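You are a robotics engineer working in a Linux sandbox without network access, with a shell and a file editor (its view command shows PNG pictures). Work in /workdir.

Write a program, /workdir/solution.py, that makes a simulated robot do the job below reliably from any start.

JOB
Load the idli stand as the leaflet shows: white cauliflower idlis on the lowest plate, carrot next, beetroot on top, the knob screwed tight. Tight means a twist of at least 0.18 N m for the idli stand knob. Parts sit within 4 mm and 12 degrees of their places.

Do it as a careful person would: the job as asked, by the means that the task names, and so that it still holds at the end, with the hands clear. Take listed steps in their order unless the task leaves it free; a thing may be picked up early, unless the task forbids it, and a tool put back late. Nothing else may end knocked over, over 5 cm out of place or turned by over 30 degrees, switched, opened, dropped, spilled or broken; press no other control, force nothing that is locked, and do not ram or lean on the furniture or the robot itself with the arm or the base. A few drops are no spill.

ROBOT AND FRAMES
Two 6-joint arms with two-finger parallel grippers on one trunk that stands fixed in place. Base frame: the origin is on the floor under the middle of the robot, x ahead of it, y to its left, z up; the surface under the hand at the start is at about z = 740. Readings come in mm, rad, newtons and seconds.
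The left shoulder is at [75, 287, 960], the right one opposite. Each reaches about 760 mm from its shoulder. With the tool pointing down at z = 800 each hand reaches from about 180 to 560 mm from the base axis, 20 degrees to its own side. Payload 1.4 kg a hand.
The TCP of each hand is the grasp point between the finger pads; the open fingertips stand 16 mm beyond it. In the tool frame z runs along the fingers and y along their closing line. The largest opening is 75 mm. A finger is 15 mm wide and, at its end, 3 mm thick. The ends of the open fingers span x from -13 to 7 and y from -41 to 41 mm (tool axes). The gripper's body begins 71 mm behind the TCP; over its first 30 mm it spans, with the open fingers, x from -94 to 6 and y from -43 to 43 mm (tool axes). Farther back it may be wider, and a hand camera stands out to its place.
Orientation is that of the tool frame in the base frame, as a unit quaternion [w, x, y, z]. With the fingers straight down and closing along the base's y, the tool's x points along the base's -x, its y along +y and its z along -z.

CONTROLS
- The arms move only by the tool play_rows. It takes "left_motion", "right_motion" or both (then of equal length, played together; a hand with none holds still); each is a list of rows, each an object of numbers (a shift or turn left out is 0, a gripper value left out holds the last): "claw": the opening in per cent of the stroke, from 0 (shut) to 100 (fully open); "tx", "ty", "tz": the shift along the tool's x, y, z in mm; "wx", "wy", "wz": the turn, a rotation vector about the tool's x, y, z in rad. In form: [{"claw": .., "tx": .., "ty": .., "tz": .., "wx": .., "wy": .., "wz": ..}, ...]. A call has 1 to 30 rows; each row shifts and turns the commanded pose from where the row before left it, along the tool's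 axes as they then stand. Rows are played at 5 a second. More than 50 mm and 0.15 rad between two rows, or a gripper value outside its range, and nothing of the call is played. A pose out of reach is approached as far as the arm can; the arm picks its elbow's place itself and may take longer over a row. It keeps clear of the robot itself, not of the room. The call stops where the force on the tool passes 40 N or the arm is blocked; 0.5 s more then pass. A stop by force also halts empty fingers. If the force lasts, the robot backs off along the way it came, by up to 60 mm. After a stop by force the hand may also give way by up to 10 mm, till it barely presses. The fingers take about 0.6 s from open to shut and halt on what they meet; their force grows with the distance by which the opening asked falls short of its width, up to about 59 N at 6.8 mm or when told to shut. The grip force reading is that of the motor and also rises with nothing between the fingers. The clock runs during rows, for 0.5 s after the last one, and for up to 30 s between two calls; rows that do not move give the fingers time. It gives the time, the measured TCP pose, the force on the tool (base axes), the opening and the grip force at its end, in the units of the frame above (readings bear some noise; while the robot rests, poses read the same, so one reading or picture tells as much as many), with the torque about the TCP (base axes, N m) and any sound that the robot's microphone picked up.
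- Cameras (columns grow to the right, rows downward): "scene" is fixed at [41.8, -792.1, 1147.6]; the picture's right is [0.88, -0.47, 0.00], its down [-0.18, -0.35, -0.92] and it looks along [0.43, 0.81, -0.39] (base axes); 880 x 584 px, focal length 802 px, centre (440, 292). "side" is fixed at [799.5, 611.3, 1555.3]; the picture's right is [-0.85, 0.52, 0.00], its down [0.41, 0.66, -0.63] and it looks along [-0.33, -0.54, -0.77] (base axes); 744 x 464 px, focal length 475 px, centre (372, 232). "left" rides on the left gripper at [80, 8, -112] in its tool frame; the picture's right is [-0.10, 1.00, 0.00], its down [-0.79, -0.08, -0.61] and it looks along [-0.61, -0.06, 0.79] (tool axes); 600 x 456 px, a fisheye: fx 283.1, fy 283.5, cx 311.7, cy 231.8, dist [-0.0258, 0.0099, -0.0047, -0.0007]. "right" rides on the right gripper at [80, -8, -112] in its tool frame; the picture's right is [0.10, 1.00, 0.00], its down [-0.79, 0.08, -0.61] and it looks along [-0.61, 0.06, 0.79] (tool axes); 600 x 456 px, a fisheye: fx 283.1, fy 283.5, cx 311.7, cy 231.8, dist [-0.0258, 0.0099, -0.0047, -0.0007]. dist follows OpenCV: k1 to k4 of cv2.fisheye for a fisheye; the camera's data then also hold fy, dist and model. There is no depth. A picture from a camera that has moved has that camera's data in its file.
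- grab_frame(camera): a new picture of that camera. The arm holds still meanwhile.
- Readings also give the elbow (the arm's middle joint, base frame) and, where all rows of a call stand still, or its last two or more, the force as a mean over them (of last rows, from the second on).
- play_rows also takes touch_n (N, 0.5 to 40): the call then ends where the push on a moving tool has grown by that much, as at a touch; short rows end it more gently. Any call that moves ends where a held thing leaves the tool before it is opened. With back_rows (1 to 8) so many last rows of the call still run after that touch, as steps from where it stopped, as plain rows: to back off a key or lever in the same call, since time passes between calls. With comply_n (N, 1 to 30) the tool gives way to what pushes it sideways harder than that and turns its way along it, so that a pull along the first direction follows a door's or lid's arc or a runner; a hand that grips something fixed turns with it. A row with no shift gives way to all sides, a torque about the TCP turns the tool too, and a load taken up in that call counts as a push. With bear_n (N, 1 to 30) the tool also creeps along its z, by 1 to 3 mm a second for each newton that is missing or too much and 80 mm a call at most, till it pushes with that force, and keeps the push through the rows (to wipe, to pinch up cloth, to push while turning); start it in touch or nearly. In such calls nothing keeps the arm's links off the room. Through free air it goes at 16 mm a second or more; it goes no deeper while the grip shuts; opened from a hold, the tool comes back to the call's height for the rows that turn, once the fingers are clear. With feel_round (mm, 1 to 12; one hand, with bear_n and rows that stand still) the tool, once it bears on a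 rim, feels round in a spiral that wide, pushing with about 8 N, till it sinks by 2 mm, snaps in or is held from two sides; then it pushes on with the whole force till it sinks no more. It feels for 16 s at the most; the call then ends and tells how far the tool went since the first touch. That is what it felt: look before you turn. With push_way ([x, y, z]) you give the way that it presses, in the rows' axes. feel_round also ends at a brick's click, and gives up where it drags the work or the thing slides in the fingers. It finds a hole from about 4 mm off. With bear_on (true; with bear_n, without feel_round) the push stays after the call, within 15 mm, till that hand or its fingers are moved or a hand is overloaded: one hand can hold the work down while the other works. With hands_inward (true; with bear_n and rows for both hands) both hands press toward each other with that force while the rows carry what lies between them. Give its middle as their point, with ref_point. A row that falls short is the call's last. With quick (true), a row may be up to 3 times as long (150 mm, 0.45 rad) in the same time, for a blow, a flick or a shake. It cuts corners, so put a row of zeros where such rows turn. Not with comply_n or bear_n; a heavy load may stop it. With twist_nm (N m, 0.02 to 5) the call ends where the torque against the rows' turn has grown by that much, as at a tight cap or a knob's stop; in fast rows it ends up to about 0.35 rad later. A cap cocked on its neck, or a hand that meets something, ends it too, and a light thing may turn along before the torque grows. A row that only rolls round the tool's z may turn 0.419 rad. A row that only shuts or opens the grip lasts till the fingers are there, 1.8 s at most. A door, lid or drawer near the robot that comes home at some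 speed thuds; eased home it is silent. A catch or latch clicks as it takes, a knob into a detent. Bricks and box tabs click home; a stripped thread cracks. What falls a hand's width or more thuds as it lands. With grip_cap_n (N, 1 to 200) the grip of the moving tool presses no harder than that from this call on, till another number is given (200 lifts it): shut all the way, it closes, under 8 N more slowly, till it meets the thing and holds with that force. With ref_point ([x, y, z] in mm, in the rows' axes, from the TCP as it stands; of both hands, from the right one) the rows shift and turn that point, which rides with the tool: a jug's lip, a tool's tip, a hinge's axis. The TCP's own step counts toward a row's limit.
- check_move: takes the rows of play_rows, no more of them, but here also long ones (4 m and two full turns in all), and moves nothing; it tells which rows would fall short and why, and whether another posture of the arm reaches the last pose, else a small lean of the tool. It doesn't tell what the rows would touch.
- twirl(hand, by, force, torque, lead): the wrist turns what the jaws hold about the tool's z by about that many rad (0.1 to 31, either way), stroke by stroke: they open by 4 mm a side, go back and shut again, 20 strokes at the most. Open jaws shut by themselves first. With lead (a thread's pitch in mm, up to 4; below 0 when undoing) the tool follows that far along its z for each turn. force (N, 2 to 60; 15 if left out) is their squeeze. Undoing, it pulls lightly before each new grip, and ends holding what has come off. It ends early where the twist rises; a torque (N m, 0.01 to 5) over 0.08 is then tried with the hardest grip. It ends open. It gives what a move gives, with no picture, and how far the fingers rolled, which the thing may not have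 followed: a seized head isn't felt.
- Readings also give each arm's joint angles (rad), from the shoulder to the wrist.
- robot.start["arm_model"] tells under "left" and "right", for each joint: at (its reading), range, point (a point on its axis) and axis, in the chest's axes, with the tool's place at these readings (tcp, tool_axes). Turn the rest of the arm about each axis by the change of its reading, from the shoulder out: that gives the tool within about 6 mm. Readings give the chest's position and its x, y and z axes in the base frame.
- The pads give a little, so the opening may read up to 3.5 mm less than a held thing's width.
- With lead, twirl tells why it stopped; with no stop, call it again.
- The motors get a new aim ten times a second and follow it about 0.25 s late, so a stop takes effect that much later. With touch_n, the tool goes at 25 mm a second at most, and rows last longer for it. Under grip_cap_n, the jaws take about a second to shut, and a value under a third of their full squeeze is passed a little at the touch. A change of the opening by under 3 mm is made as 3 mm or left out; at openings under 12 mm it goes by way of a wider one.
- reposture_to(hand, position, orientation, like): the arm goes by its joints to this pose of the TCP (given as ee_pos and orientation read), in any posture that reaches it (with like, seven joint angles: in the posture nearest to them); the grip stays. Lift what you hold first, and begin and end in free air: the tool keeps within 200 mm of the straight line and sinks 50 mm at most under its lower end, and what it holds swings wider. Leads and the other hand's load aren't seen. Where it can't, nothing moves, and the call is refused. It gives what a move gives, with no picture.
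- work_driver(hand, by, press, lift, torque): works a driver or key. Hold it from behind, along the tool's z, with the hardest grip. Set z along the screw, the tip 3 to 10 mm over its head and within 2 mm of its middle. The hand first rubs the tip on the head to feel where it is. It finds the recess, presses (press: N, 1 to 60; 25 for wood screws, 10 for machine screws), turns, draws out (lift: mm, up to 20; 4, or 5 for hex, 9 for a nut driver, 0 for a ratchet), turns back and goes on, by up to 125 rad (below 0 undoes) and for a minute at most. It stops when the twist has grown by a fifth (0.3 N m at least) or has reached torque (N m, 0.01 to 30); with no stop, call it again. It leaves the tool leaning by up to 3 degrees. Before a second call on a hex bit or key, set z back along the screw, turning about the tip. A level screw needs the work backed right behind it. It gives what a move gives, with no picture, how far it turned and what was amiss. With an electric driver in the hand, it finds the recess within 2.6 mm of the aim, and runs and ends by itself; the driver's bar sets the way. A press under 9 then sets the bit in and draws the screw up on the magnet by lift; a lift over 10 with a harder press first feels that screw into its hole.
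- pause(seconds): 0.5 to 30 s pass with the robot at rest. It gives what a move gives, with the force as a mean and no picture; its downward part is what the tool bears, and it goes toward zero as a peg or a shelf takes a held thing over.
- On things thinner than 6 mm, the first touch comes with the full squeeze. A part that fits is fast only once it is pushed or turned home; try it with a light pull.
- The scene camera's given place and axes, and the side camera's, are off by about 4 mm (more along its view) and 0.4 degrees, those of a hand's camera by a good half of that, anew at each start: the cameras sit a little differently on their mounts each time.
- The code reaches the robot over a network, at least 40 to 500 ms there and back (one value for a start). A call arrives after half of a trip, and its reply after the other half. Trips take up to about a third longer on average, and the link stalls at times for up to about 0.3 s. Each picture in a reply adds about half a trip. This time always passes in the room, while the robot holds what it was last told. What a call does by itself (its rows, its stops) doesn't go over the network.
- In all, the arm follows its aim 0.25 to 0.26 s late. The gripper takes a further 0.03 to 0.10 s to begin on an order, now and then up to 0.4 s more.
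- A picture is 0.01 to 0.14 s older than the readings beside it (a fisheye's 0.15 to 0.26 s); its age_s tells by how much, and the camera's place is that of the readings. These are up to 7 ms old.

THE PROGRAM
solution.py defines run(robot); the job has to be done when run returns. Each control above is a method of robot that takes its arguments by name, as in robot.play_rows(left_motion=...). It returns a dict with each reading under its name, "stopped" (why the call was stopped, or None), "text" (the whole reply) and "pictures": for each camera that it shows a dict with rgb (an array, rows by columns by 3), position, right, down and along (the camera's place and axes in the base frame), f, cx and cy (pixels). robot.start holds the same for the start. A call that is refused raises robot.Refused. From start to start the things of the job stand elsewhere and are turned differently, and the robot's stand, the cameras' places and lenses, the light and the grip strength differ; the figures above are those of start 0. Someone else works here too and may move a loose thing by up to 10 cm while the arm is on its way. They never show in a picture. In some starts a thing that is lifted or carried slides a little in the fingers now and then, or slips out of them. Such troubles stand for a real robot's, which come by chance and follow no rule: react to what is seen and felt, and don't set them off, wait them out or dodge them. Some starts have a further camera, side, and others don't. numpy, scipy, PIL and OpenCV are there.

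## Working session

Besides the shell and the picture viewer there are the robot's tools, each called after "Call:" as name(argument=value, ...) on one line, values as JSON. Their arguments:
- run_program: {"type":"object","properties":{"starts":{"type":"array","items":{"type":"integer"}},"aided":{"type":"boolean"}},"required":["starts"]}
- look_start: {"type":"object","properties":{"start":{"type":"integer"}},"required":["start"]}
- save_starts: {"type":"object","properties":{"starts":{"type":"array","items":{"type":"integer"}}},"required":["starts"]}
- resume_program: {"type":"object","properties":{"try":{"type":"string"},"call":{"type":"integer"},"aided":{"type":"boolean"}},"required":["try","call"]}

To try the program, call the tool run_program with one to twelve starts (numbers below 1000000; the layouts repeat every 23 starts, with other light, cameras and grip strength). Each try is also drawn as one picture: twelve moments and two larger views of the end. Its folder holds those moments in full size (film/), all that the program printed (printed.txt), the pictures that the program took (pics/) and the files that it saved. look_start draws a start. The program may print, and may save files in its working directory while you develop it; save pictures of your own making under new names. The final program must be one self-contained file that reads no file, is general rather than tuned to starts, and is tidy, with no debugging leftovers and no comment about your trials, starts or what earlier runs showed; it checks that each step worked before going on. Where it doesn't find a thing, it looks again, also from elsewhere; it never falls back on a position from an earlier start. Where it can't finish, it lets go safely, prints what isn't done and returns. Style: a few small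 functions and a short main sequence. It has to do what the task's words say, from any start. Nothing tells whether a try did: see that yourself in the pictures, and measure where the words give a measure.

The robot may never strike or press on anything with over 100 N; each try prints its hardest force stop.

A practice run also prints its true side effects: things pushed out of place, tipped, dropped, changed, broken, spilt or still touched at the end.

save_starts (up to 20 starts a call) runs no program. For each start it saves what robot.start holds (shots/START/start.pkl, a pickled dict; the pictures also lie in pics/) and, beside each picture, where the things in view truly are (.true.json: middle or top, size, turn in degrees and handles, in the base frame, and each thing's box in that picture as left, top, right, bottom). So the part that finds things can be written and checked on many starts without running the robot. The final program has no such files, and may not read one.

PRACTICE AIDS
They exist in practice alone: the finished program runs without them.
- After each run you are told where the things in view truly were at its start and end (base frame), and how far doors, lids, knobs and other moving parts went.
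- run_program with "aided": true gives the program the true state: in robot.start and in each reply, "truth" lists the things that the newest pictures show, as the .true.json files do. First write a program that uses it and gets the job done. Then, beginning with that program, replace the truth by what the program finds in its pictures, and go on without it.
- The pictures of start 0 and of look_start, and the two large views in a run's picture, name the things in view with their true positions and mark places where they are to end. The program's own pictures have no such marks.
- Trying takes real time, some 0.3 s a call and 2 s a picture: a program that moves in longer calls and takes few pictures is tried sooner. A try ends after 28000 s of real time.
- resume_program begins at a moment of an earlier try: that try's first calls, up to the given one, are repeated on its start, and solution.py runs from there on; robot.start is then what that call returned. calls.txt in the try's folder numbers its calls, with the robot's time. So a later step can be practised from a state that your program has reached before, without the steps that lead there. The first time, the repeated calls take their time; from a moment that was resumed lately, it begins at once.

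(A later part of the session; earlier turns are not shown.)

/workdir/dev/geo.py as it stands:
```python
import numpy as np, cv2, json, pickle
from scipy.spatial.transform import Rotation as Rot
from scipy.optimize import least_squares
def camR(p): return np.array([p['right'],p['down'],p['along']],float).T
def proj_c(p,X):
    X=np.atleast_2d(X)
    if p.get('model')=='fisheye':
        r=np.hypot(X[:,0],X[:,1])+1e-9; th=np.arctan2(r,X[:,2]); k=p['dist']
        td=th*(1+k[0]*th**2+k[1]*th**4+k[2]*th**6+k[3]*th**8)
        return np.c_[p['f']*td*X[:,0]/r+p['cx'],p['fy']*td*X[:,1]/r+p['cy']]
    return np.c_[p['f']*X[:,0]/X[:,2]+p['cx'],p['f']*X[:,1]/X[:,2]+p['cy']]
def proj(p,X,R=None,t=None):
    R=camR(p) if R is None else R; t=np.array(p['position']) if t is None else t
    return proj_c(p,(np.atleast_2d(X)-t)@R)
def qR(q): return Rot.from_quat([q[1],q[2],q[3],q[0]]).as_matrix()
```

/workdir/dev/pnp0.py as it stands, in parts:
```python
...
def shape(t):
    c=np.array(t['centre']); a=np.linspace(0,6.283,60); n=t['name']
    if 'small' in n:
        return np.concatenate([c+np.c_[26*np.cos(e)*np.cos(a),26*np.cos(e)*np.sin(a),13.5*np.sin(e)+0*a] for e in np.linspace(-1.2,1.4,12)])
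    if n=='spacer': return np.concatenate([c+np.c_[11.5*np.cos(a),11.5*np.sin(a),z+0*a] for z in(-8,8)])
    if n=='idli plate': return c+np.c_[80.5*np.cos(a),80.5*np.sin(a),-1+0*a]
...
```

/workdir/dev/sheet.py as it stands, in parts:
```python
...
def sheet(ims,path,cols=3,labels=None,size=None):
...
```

View /workdir/tmp/a.png

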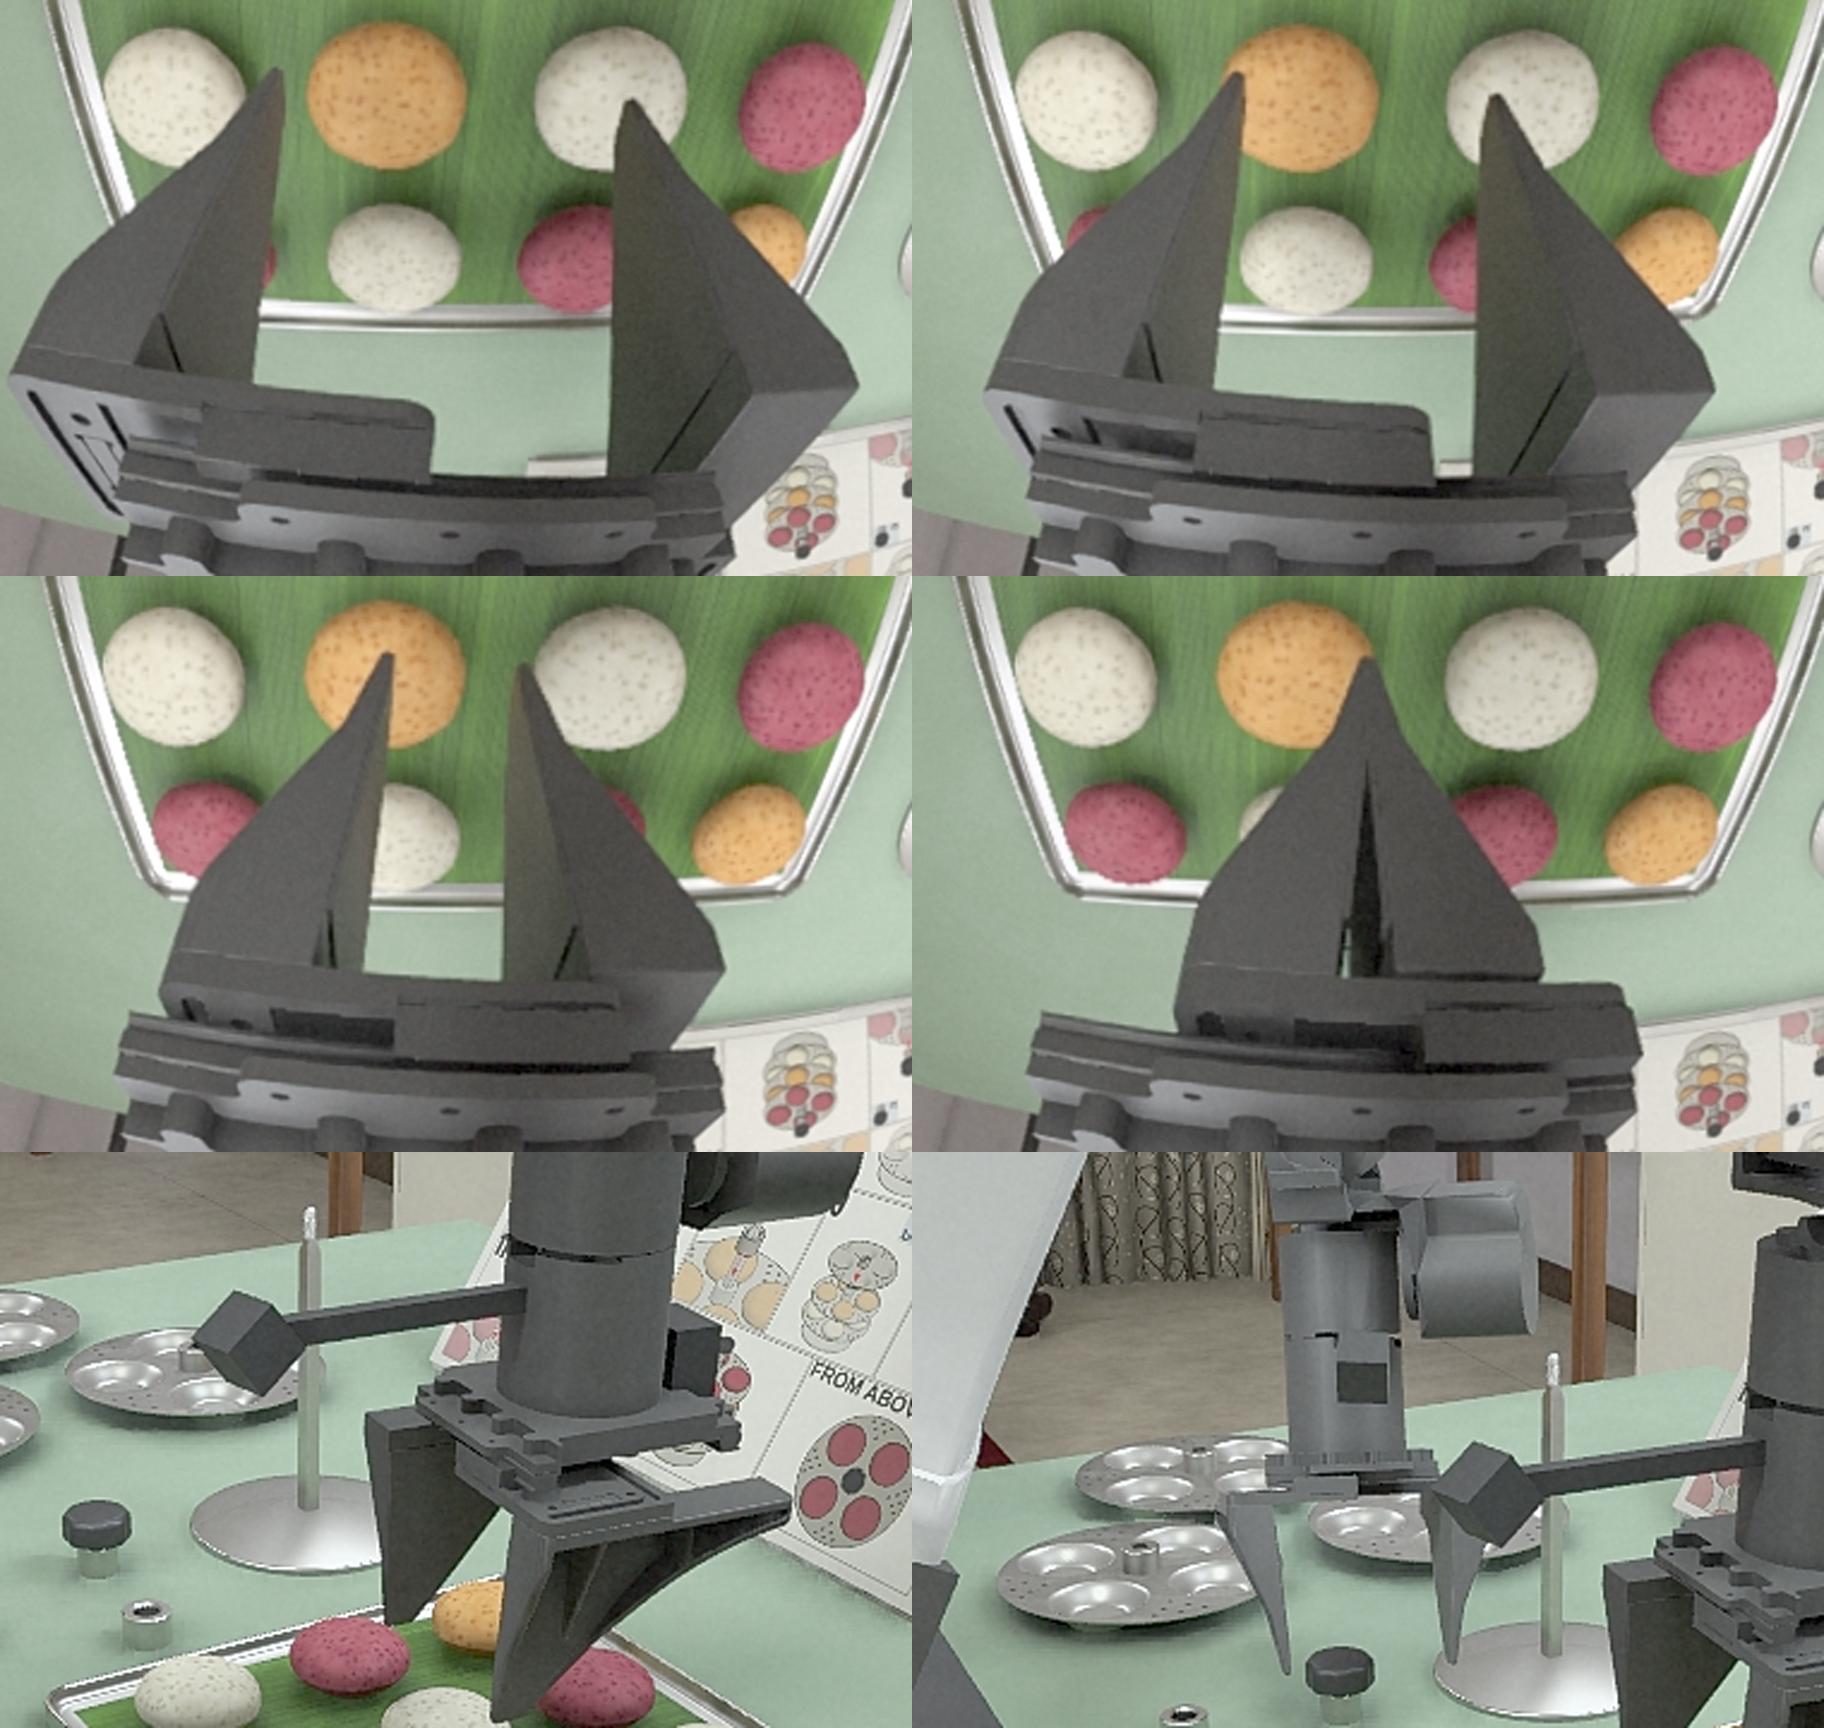

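```bash
cd /workdir; cat > dev/vis.py <<'E'
import numpy as np, cv2
from scipy import ndimage
TABLE=740.
# radius, height of the outline, half thickness
SHAPES={'plate':(80.5,753.,0),'foot':(62.,742.,0),'idli':(26.,757.3,13.5),'spacer':(11.5,756.,0),'knob':(16.5,769.,4)}
def ring(n): a=np.arange(n)*2*np.pi/n; return np.c_[np.cos(a),np.sin(a),0*a]
class View:
    def __init__(s,pic,gap,toolp,toolR):
        s.pic=pic; s.R=np.array([pic['right'],pic['down'],pic['along']],float).T; s.t=np.array(pic['position'],float)
        s.rgb=cv2.GaussianBlur(pic['rgb'].astype(np.float32),(0,0),.6)
        s.free=s.unblocked(gap,toolp,toolR)
        g=s.rgb[...,1]; rb=(2*s.rgb[...,0]+s.rgb[...,2])/3
        sm=lambda m:cv2.GaussianBlur(m,(0,0),.7)
        ratio=(sm(rb)+2)/(sm(g)+2); blue=s.rgb[...,2]/(g+2)
        m=(s.free>0)&(ratio<.92)&(ratio>.6)&(blue>.62)&(g>45)&(s.rgb[...,0]<g)
        s.k=np.median(ratio[m]); s.level=np.median(g[m])
        s.hue=ratio/s.k-1; s.lin=(rb-s.k*g)/s.level; s.grey=g/s.level
        s.solid=np.maximum(np.clip((s.hue-.04)/.08,0,1),np.clip((.45-s.grey)/.1,0,1)*(s.hue>-.08)).astype(np.float32)
    def project(s,X):
        X=(np.asarray(X)-s.t)@s.R; p=s.pic; r=np.hypot(X[...,0],X[...,1])+1e-9; a=np.minimum(np.arctan2(r,X[...,2]),1.5); k=p['dist']; a2=a*a
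        d=a*(1+a2*(k[0]+a2*(k[1]+a2*(k[2]+a2*k[3]))))/r
        return np.stack([p['f']*d*X[...,0]+p['cx'],p['fy']*d*X[...,1]+p['cy']],-1)
    def unblocked(s,gap,p,R):
        h,w=s.pic['rgb'].shape[:2]; m=np.zeros((h,w),np.uint8)
        for sg in(1,-1):
            F=np.array([[7,0,16],[7,3,16],[7,7,-5],[7,29,-48],[7,29,-64],[-90,20,-64],[-90,-1,-64],[-5,0,16]],float)
            F[:,1]=sg*(F[:,1]+gap/2)
            cv2.fillPoly(m,[np.int32(s.project(p+F@R.T))],1)
        B=np.array([[7,y,-56] for y in np.linspace(-44,44,5)]+[[7,44,-200],[7,-44,-200]],float)
        cv2.fillPoly(m,[np.int32(s.project(p+B@R.T))],1)
        y,x=np.mgrid[:h,:w]; m[np.hypot(x-s.pic['cx'],y-s.pic['cy'])>295]=1
        m[[0,-1]]=1; m[:,[0,-1]]=1
        return 1-cv2.dilate(m,np.ones((9,9),np.uint8)).astype(np.float32)
    def at(s,img,u):
        u=np.asarray(u,np.float32); sh=u.shape[:-1]; u=u.reshape(sh[0],-1,2)
        return cv2.remap(img,u[...,0],u[...,1],cv2.INTER_LINEAR).reshape(sh+img.shape[2:])
    def outline(s,kind,c,n):
        r,_,h=SHAPES[kind]
        if not h: return c+r*ring(n)
        sc=np.array([r,r,h]); e=(s.t-c)/sc; d=np.linalg.norm(e); e=e/d
        u=np.cross(e,[.3,.9,0]); u/=np.linalg.norm(u)
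        return c+sc*(e/d+np.sqrt(1-1/d**2)*ring(n)@np.array([u,np.cross(e,u),e]))
    def edges(s,kind,c,reach):
        n=96 if kind in('plate','foot') else 40
        u=s.project(s.outline(kind,c,n)); t=np.roll(u,-1,0)-np.roll(u,1,0); nr=np.c_[t[:,1],-t[:,0]]/np.linalg.norm(t,axis=1)[:,None]
        nr*=np.sign(np.sum(nr*(u-u.mean(0))))
        o=np.arange(-reach-3,reach+3.01,.5); P=u[:,None]+o[:,None]*nr[:,None]
        v=s.at(-s.grey if kind=='knob' else s.lin,P); green=1-s.at(s.solid,P); free=s.at(s.free,P)
        g=v[:,4:-8]+v[:,5:-7]-v[:,7:-5]-v[:,8:-4]
        w=g*(.05+green[:,12:])*(1.05-green[:,3:-9])
        k=np.clip(w.argmax(1),1,g.shape[1]-2); i=np.arange(n)
        for _ in range(2): k=np.clip(k+(g[i,k+1]>g[i,k])*1-(g[i,k-1]>np.maximum(g[i,k],g[i,k+1])),1,g.shape[1]-2)
        a,b,d=g[i,k-1],g[i,k],g[i,k+1]; off=o[k+6]+.5*np.clip(.5*(a-d)/np.minimum(a-2*b+d,-1e-6),-1,1)
        seen=free[:,len(o)//2]>.5
        ok=seen&(free[i,k+6]>.5)&(green[i,k+12]>.4)&(b>.03)
        return u+off[:,None]*nr,nr,ok,seen
    def fit(s,kind,c,slack=6.,rough=8.):
        c0=c=np.array(c,float); px=s.pic['f']/np.linalg.norm(c-s.t)
        for reach in(np.clip(round(rough*px),4,16),4,3):
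            q,nr,ok,seen=s.edges(kind,c,reach)
            if ok.sum()<len(ok)*.25: return None
            f=lambda c:np.sum((s.project(s.outline(kind,c,len(q)))-q)*nr,1)
            for tol in(reach/2,reach/4,.6,.6):
                e=f(c); J=np.array([f(c+d)-e for d in .1*np.eye(3)]).T*10; w=ok/(1+(e/tol)**2)**2
                H=J.T@(w[:,None]*J)+np.diag([1e-3,1e-3,1/slack**2])
                c=c-np.linalg.solve(H,J.T@(w*e)+[0,0,(c[2]-c0[2])/slack**2])
            if np.linalg.norm(c-c0)>3*(rough+slack): return None
        e=f(c); good=ok&(abs(e)<1+.01*SHAPES[kind][0]*px)
        if good.sum()<len(ok)*.25: return None
        J=np.c_[J,np.ones(len(J))][good]; H=J.T@J*(12/len(q))/.35**2+np.diag([1e-4,1e-4,1e-4,1/.4**2])
        return dict(kind=kind,c=c,cov=np.linalg.inv(H)[:3,:3],fit=good.sum()/max(seen.sum(),1),seen=seen.mean(),rms=np.sqrt(np.mean(e[good]**2)),q=q[good])
    def colour(s,c,r):
        u=s.project(c+np.concatenate([ring(16)*r*k for k in(.3,.65,1)])); m=s.at(s.free,u)>.5
        return np.median(s.at(s.rgb,u)[m],0)/s.level if m.any() else np.zeros(3)
    def proposals(s,step=2.):
        span=min(1.9*(s.t[2]-TABLE),520); a=np.arange(-span,span,step)
        G=np.stack([*np.meshgrid(s.t[0]+a,s.t[1]+a),np.full((len(a),)*2,754.)],-1); u=s.project(G)
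        free=s.at(s.free,u); sol=s.at(s.solid,u)*free
        for kind,(r,z,_),(i0,i1,o0,o1) in zip(SHAPES,SHAPES.values(),((.5,.92,1.06,1.25),(.4,.9,1.08,1.3),(0,.8,1.2,1.5),(.55,.95,1.3,1.9),(0,.8,1.3,1.7))):
            r=r*(s.t[2]-754)/(s.t[2]-z)/step; n=int(r*o1)+1; d=np.hypot(*np.mgrid[-n:n+1,-n:n+1])/r; m=[]
            for lo,hi in((i0,i1),(o0,o1)):
                K=((d>=lo)&(d<=hi)).astype(np.float32); K/=K.sum(); w=cv2.filter2D(free,-1,K,borderType=0)
                m.append((cv2.filter2D(sol,-1,K,borderType=0)/(w+.02),w))
            sc=(m[0][0]-m[1][0])*(np.minimum(m[0][1],m[1][1])>.35)
            for y,x in zip(*np.nonzero((sc>(.3 if kind=='spacer' else .5))&(sc==ndimage.maximum_filter(sc,int(r*1.2)|1)))):
                yield kind,s.t+(G[y,x]-s.t)*(s.t[2]-z)/(s.t[2]-754),sc[y,x]
    def things(s,slack=6.):
        out=[]
        for kind,c,sc in s.proposals():
            f=s.fit(kind,c,slack,4+.08*SHAPES[kind][0])
            if f and f['fit']>.6 and f['seen']>.45:
                f['sc']=sc; f['col']=s.colour(f['c']+[0,0,SHAPES[kind][2]*.6],SHAPES[kind][0]*(.25 if kind=='spacer' else .6)); out.append(f)
        return out
    def draw(s,T):
        m=s.pic['rgb'].copy(); cs,_=cv2.findContours(np.uint8(s.free>.5),cv2.RETR_LIST,cv2.CHAIN_APPROX_NONE); cv2.drawContours(m,cs,-1,(0,200,255),1)
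        for f in T:
            u=s.project(s.outline(f['kind'],f['c'],40)); cv2.polylines(m,[np.int32(u*16)],True,{'plate':(255,0,0),'foot':(255,0,255),'spacer':(0,0,255),'knob':(255,255,0)}.get(f['kind'],(0,255,255)),1,cv2.LINE_AA,4)
        return m
E
cat > dev/t_vis.py <<'E'
import sys,time; sys.path.insert(0,'/workdir/dev')
from geo import *; from vis import *; from sheet import *
np.set_printoptions(precision=2,suppress=True,linewidth=200)
ims=[]
def one(p,r,c):
    v=View(p,r[c+'_finger_gap'],np.array(r[c+'_ee_pos']),qR(r[c+'_orientation'])); t=time.time(); T=v.things(15); print(round(time.time()-t,2),len(T),end='; '); ims.append(v.draw(T))
for s,c in((36,'left'),(35,'right'),(34,'left'),(11,'right'),(27,'left'),(15,'right')):
    st=pickle.load(open(f'/workdir/shots/{s}/start.pkl','rb')); one(st['pictures'][c],st,c)
L=[e for e in pickle.load(open('/workdir/runs/006_start0/log.pkl','rb')) if e['kind']=='pic']
for i in(3,10,12,14,18,29): e=L[i]; one(e['pic'],e['r'],e['arm'])
sheet(ims,'/workdir/tmp/a.png',3)
E
python3 dev/t_vis.py
```

```text
0.71 16; 0.71 12; 0.63 16; 0.91 24; 0.67 16; 1.09 57; 0.69 33; 0.33 8; 0.08 0; 0.43 14; 0.54 8; 0.33 9; 
```

View /workdir/tmp/a.png

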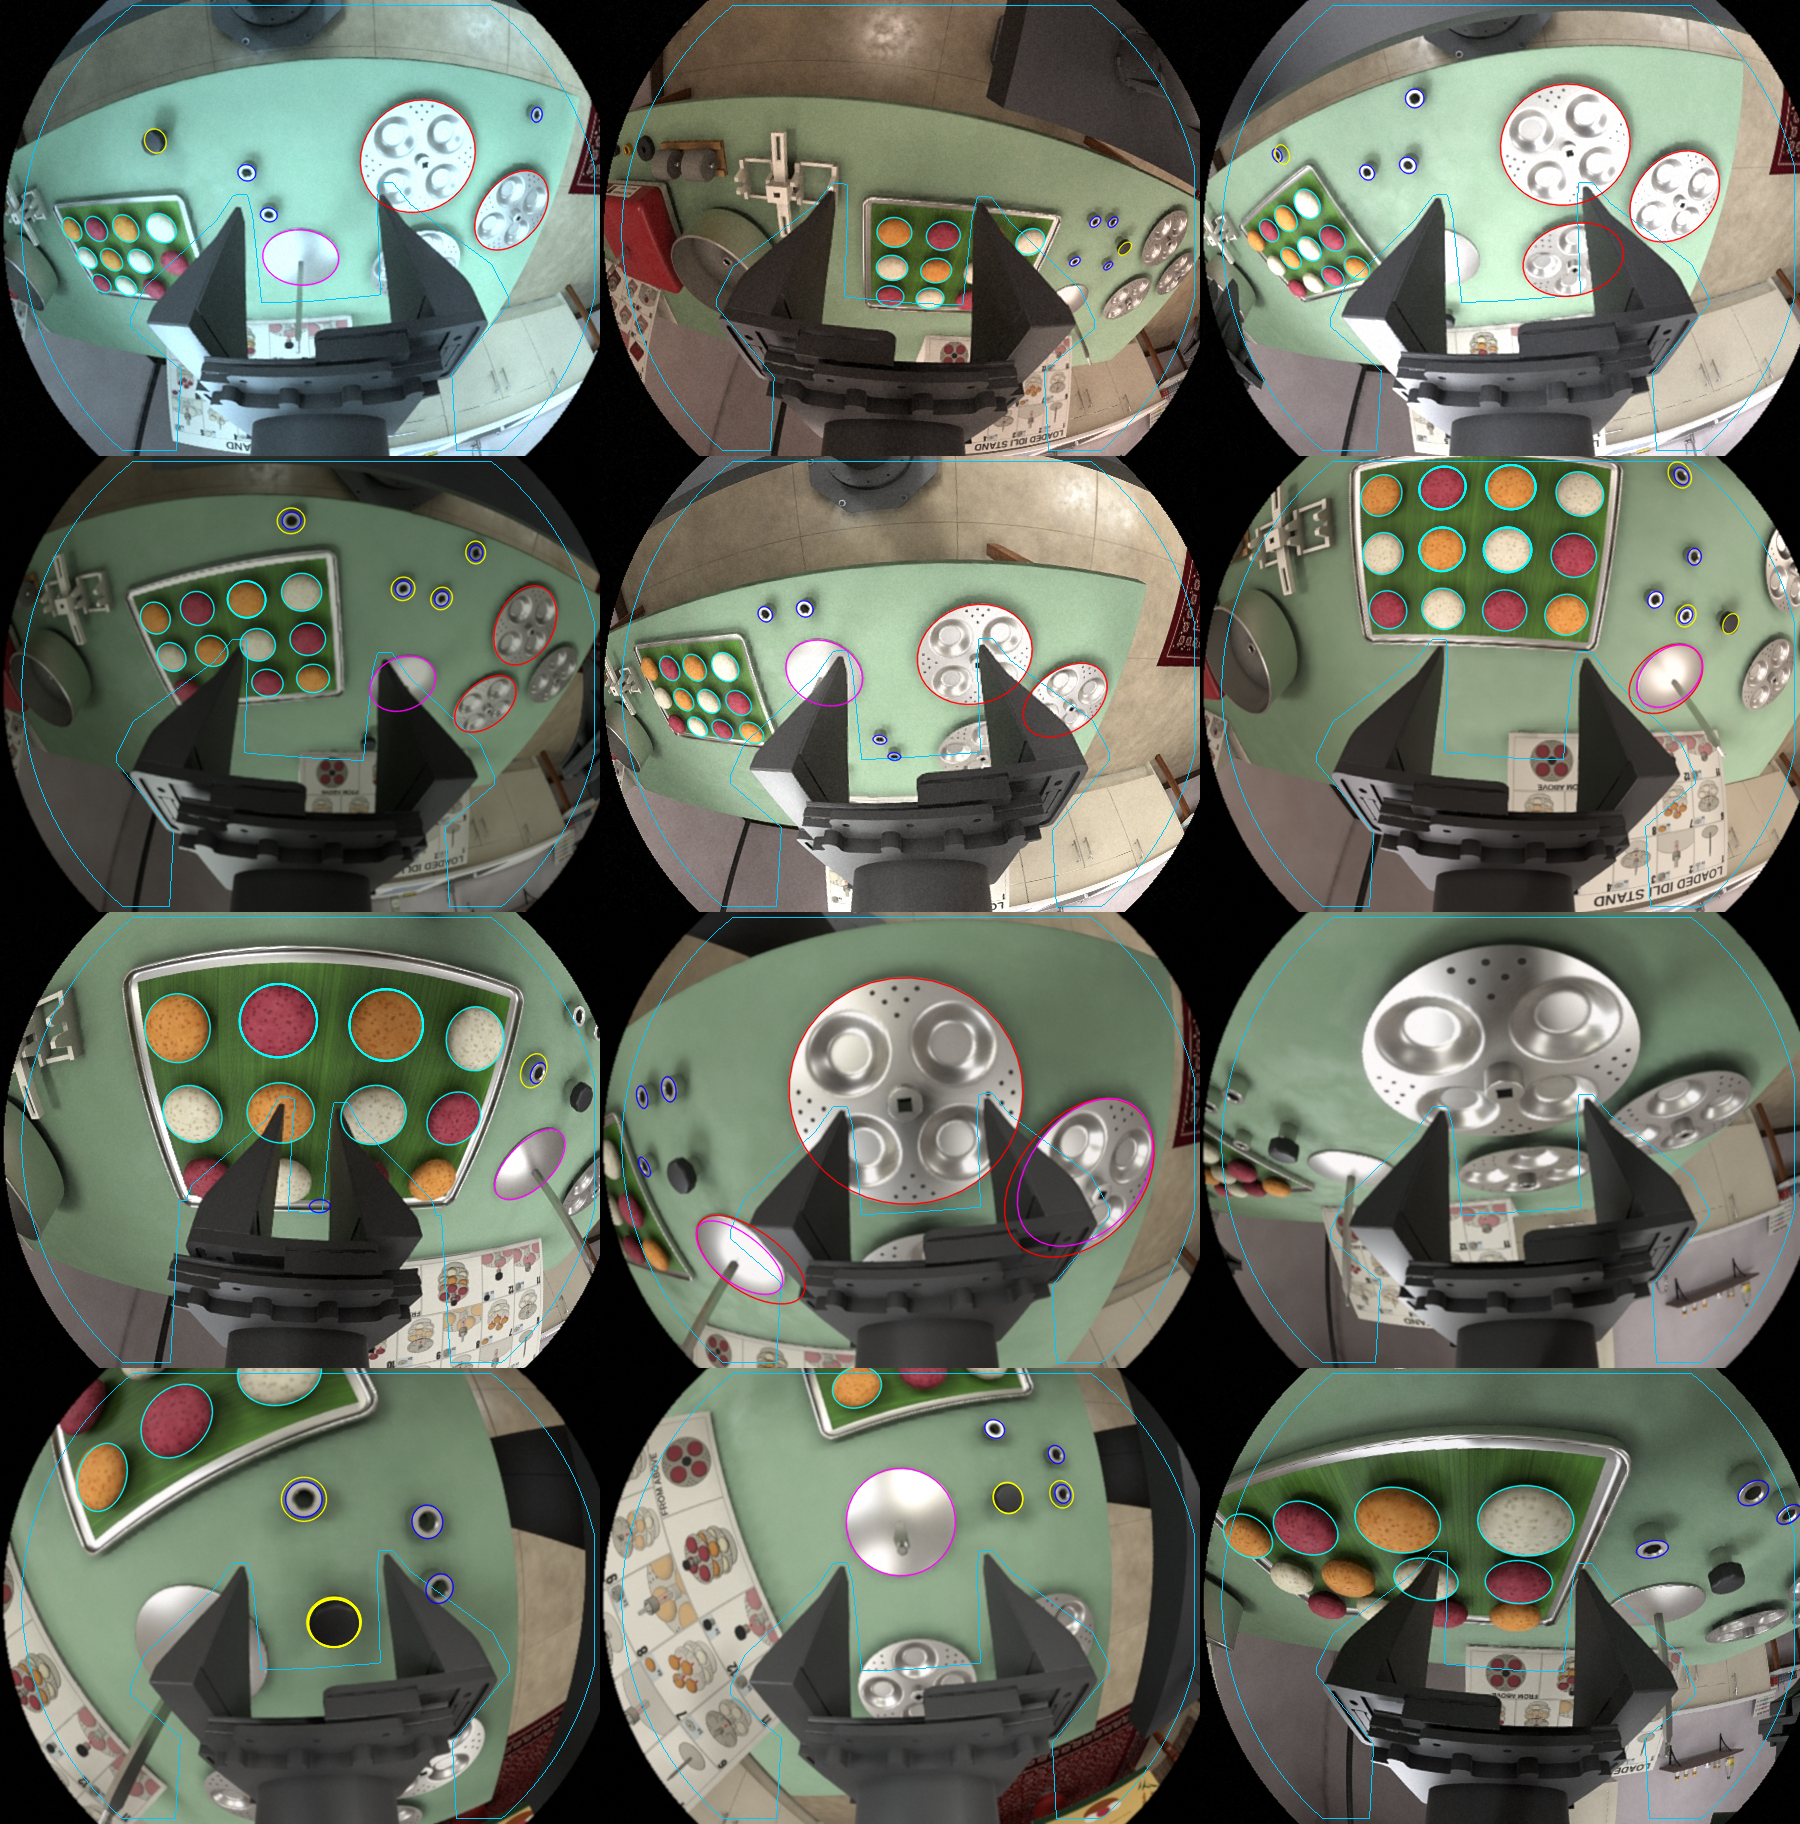

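```bash
cd /workdir; cat > dev/ba1.py <<'E'
import sys,time; sys.path.insert(0,'/workdir/dev')
from geo import *; from vis import *; from kin import *
np.set_printoptions(precision=2,suppress=True,linewidth=200)
def kind(n): return 'idli' if 'small' in n else 'plate' if 'plate' in n else 'foot' if 'foot' in n else n
def measure(run):
    L=[e for e in pickle.load(open(run+'/log.pkl','rb')) if e['kind']=='pic' and e['cam']!='scene']
    T=pickle.load(open(run+'/start.pkl','rb'))['truth']; T=T['things'] if isinstance(T,dict) else T
    M=[(kind(t['name']),np.r_[t['centre'][:2],SHAPES[kind(t['name'])][1]]) for t in T]
    out=[]
    for arm,side in(('left',1),('right',-1)):
        E=[e for e in L if e['arm']==arm]; V=[]
        for e in E:
            r=e['r']; p,R=np.array(r[arm+'_ee_pos']),qR(r[arm+'_orientation']); v=View(e['pic'],r[arm+'_finger_gap'],p,R)
            v.q=ik(side,p,R); v.mR=R.T@v.R; v.mt=R.T@(v.t-p); v.e=e; V.append(v)
        mR=Rot.from_matrix([v.mR for v in V]).mean().as_matrix(); mt=np.mean([v.mt for v in V],0)
        for v in V:
            R=v.R@mR.T; v.q=ik(side,v.t-R@mt,R)
            v.obs=[(f['kind'],(f['c']-v.t)@v.R) for f in v.things(15)]
        def pose(v,x): p,R=fk(side,v.q+x); return p+R@mt,R@mR
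        x=np.zeros(6)
        for gate in(30,20,10):
            A=[]
            for v in V:
                t,R=pose(v,x)
                for k,o in v.obs:
                    c=[(np.linalg.norm(t+R@o-m),j) for j,(km,m) in enumerate(M) if km==k]
                    if c and min(c)[0]<gate: A.append((v,o,min(c)[1]))
            def res(x):
                P={id(v):pose(v,x) for v in V}; return np.ravel([P[id(v)][0]+P[id(v)][1]@o-M[j][1] for v,o,j in A])
            r=least_squares(res,x,loss='cauchy',f_scale=gate/5,x_scale=.01); x=r.x
        print(run,arm,np.degrees(x),len(A),np.median(abs(r.fun)))
        for v in V:
            v.t,v.R=pose(v,x); obs=[]
            for j,(k,m) in enumerate(M):
                if np.hypot(*(m-v.t)[:2])>1.5*(v.t[2]-750): continue
                f=v.fit(k,m,8,7)
                if f and f['fit']>.75 and f['seen']>.6 and np.linalg.norm(f['c']-m)<20: obs.append((j,k,(f['c']-v.t)@v.R,v.R.T@f['cov']@v.R,f['rms']))
            out.append(dict(arm=arm,side=side,q=v.q,qc=ik(side,v.e['cp'],v.e['cR']),x=x,mt=mt,mR=mR,obs=obs,tag=v.e['tag']))
    pickle.dump((M,out),open(run+'/meas.pkl','wb'))
for s in sys.argv[1:]: measure(s)
E
(python3 dev/ba1.py runs/004_start0 runs/004_start2 & python3 dev/ba1.py runs/004_start1; wait)
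cat > dev/ba2.py <<'E'
import sys,time; sys.path.insert(0,'/workdir/dev')
from geo import *; from kin import *
np.set_printoptions(precision=2,suppress=True,linewidth=200)
KS=['plate','foot','idli','spacer']
def grav(side,q):
    # generalised gravity force of a unit mass at wrist-ish points
    def U(q):
        p,R=fk(side,q); return (p-R@[44,0,100])[2]
    return -np.array([(U(q+d)-U(q-d))/2e-3 for d in 1e-3*np.eye(6)])/100
def solve(run,model,verbose=False):
    M,P=pickle.load(open(run+'/meas.pkl','rb')); P=[p for p in P if len(p['obs'])>=3]
    for p in P:
        p['W']=[np.linalg.cholesky(np.linalg.inv(o[3])).T for o in p['obs']]; g=grav(p['side'],p['q']); b=np.clip((p['qc']-p['q'])/.005,-1,1)
        p['F']=np.hstack([np.eye(6)]+([np.diag(g)[:,1:]] if 'g' in model else [])+([np.diag(b)] if 'b' in model else [])+([np.diag(np.tanh(g*20))[:,3:]] if 's' in model else [])+([np.diag(p['q']-[0,.5,1.5,1,1.57,0])] if 'k' in model else []))
    nf=P[0]['F'].shape[1]; na=nf+6; n=2*na+2*len(M)+8
    x=np.zeros(n)
    for a,s in((0,1),(1,-1)): x[a*na:a*na+6]=[p['x'] for p in P if p['side']==s][0]
    sig=np.r_[([.05]*nf+[.005]*3+[3]*3)*2,[.35]*(2*len(M)),[2]*4,[.03]*4]
    def res(x):
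        out=[]; lm=x[2*na:-8].reshape(-1,2)
        for p in P:
            y=x[:na] if p['side']==1 else x[na:2*na]
            t,R=fk(p['side'],p['q']+p['F']@y[:nf]); t=t+R@(p['mt']+y[-3:]); R=R@Rot.from_rotvec(y[-6:-3]).as_matrix()@p['mR']
            for (j,k,o,C,_),W in zip(p['obs'],p['W']):
                i=KS.index(k); out.append(W@((M[j][1]+[*lm[j],x[-8+i]]-t)@R-o*(1+x[-4+i])))
        return np.r_[np.ravel(out),x/sig]
    r=least_squares(res,x,loss='soft_l1',f_scale=2,x_scale=sig,max_nfev=15); x=r.x
    print(run[-6:],model,'rms',np.sqrt(np.mean(r.fun**2)).round(2),'med',np.median(abs(r.fun)).round(2),'dz',x[-8:-4],'scale%',100*x[-4:])
    if verbose:
        for a in(0,1):
            y=x[a*na:(a+1)*na]; print('   off',np.degrees(y[:6]),'other',np.degrees(y[6:nf]),'mount',np.degrees(y[-6:-3]),y[-3:])
for run in sys.argv[1:]:
    for m in('','g','gb','gbs','gbsk'): solve(run,m,m in('gb','gbsk'))
E
python3 dev/ba2.py runs/004_start0
```

```text
runs/004_start1 left [-1.4   2.19 -1.32  3.59 -0.63  0.45] 48 2.9337788232299715
runs/004_start1 right [ 0.13 -0.63  0.7  -1.51  0.33  3.02] 387 1.4099524536077297
runs/004_start0 left [ 0.28  4.32 -4.33  3.89  1.38  0.83] 111 2.6454312059235576
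runs/004_start0 right [-1.37  3.24 -2.76  2.31 -0.56  1.49] 423 2.650434032169244
runs/004_start2 left [ 0.43 -0.32 -0.21  0.37  0.31 -1.97] 141 1.912434915368408
runs/004_start2 right [ 0.67  0.41 -0.38 -0.35  1.81  2.41] 607 1.2101680706854268
start0  rms 6.45 med 1.22 dz [ 1.1  -1.53 -0.95  0.13] scale% [ 0.23 -1.9   1.68 -0.74]
start0 g rms 6.11 med 1.55 dz [-5.5  -8.36 -6.13 -4.97] scale% [ 1.9  -0.68  2.36 -0.35]
start0 gb rms 6.8 med 1.04 dz [0.82 0.32 0.85 1.58] scale% [ 0.88 -1.71  1.56 -1.04]
   off [-0.02  0.18 -0.49  3.11  1.28 -0.04] other [ 0.19  0.25 -0.39 -0.34  0.   -0.24 -0.09  0.46  0.49 -0.08 -0.14] mount [-0.15 -0.19  0.01] [-1.86 -0.74 -6.37]
   off [-0.03 -0.85  0.88  1.76 -0.75  2.74] other [ 0.29  0.04  0.28  0.21  0.   -0.11 -0.02  0.06  0.05 -0.01  0.01] mount [-0.11 -0.21 -0.01] [-1.43  2.14 -3.11]
start0 gbs rms 6.1 med 1.17 dz [-3.47 -5.71 -3.44 -2.8 ] scale% [ 2.   -0.69  2.3  -0.3 ]
start0 gbsk rms 8.3 med 1.43 dz [ 0.   -0.45 -0.11 -0.65] scale% [ 0.75 -1.56  1.84 -0.26]
   off [ 0.8   4.39 -3.4   4.55  1.33 -0.32] other [-0.28 -0.31  0.18  0.43 -0.   -0.13 -0.17  0.14  0.15  0.02 -0.48 -0.02 -0.07  0.   -2.   -1.26 -0.68 -0.95 -0.61  0.32] mount [-0.18 -0.15  0.03] [-1.21 -0.76 -1.28]
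   off [-0.68  2.87 -1.53  3.11 -0.42  1.63] other [-0.26 -0.27  0.15  0.56  0.   -0.09 -0.09  0.08  0.1  -0.02  0.03  0.08 -0.3   0.   -1.06 -1.66 -1.49 -1.57 -1.03  0.06] mount [-0.3  -0.03 -0.03] [-1.38  1.91 -1.  ]
```

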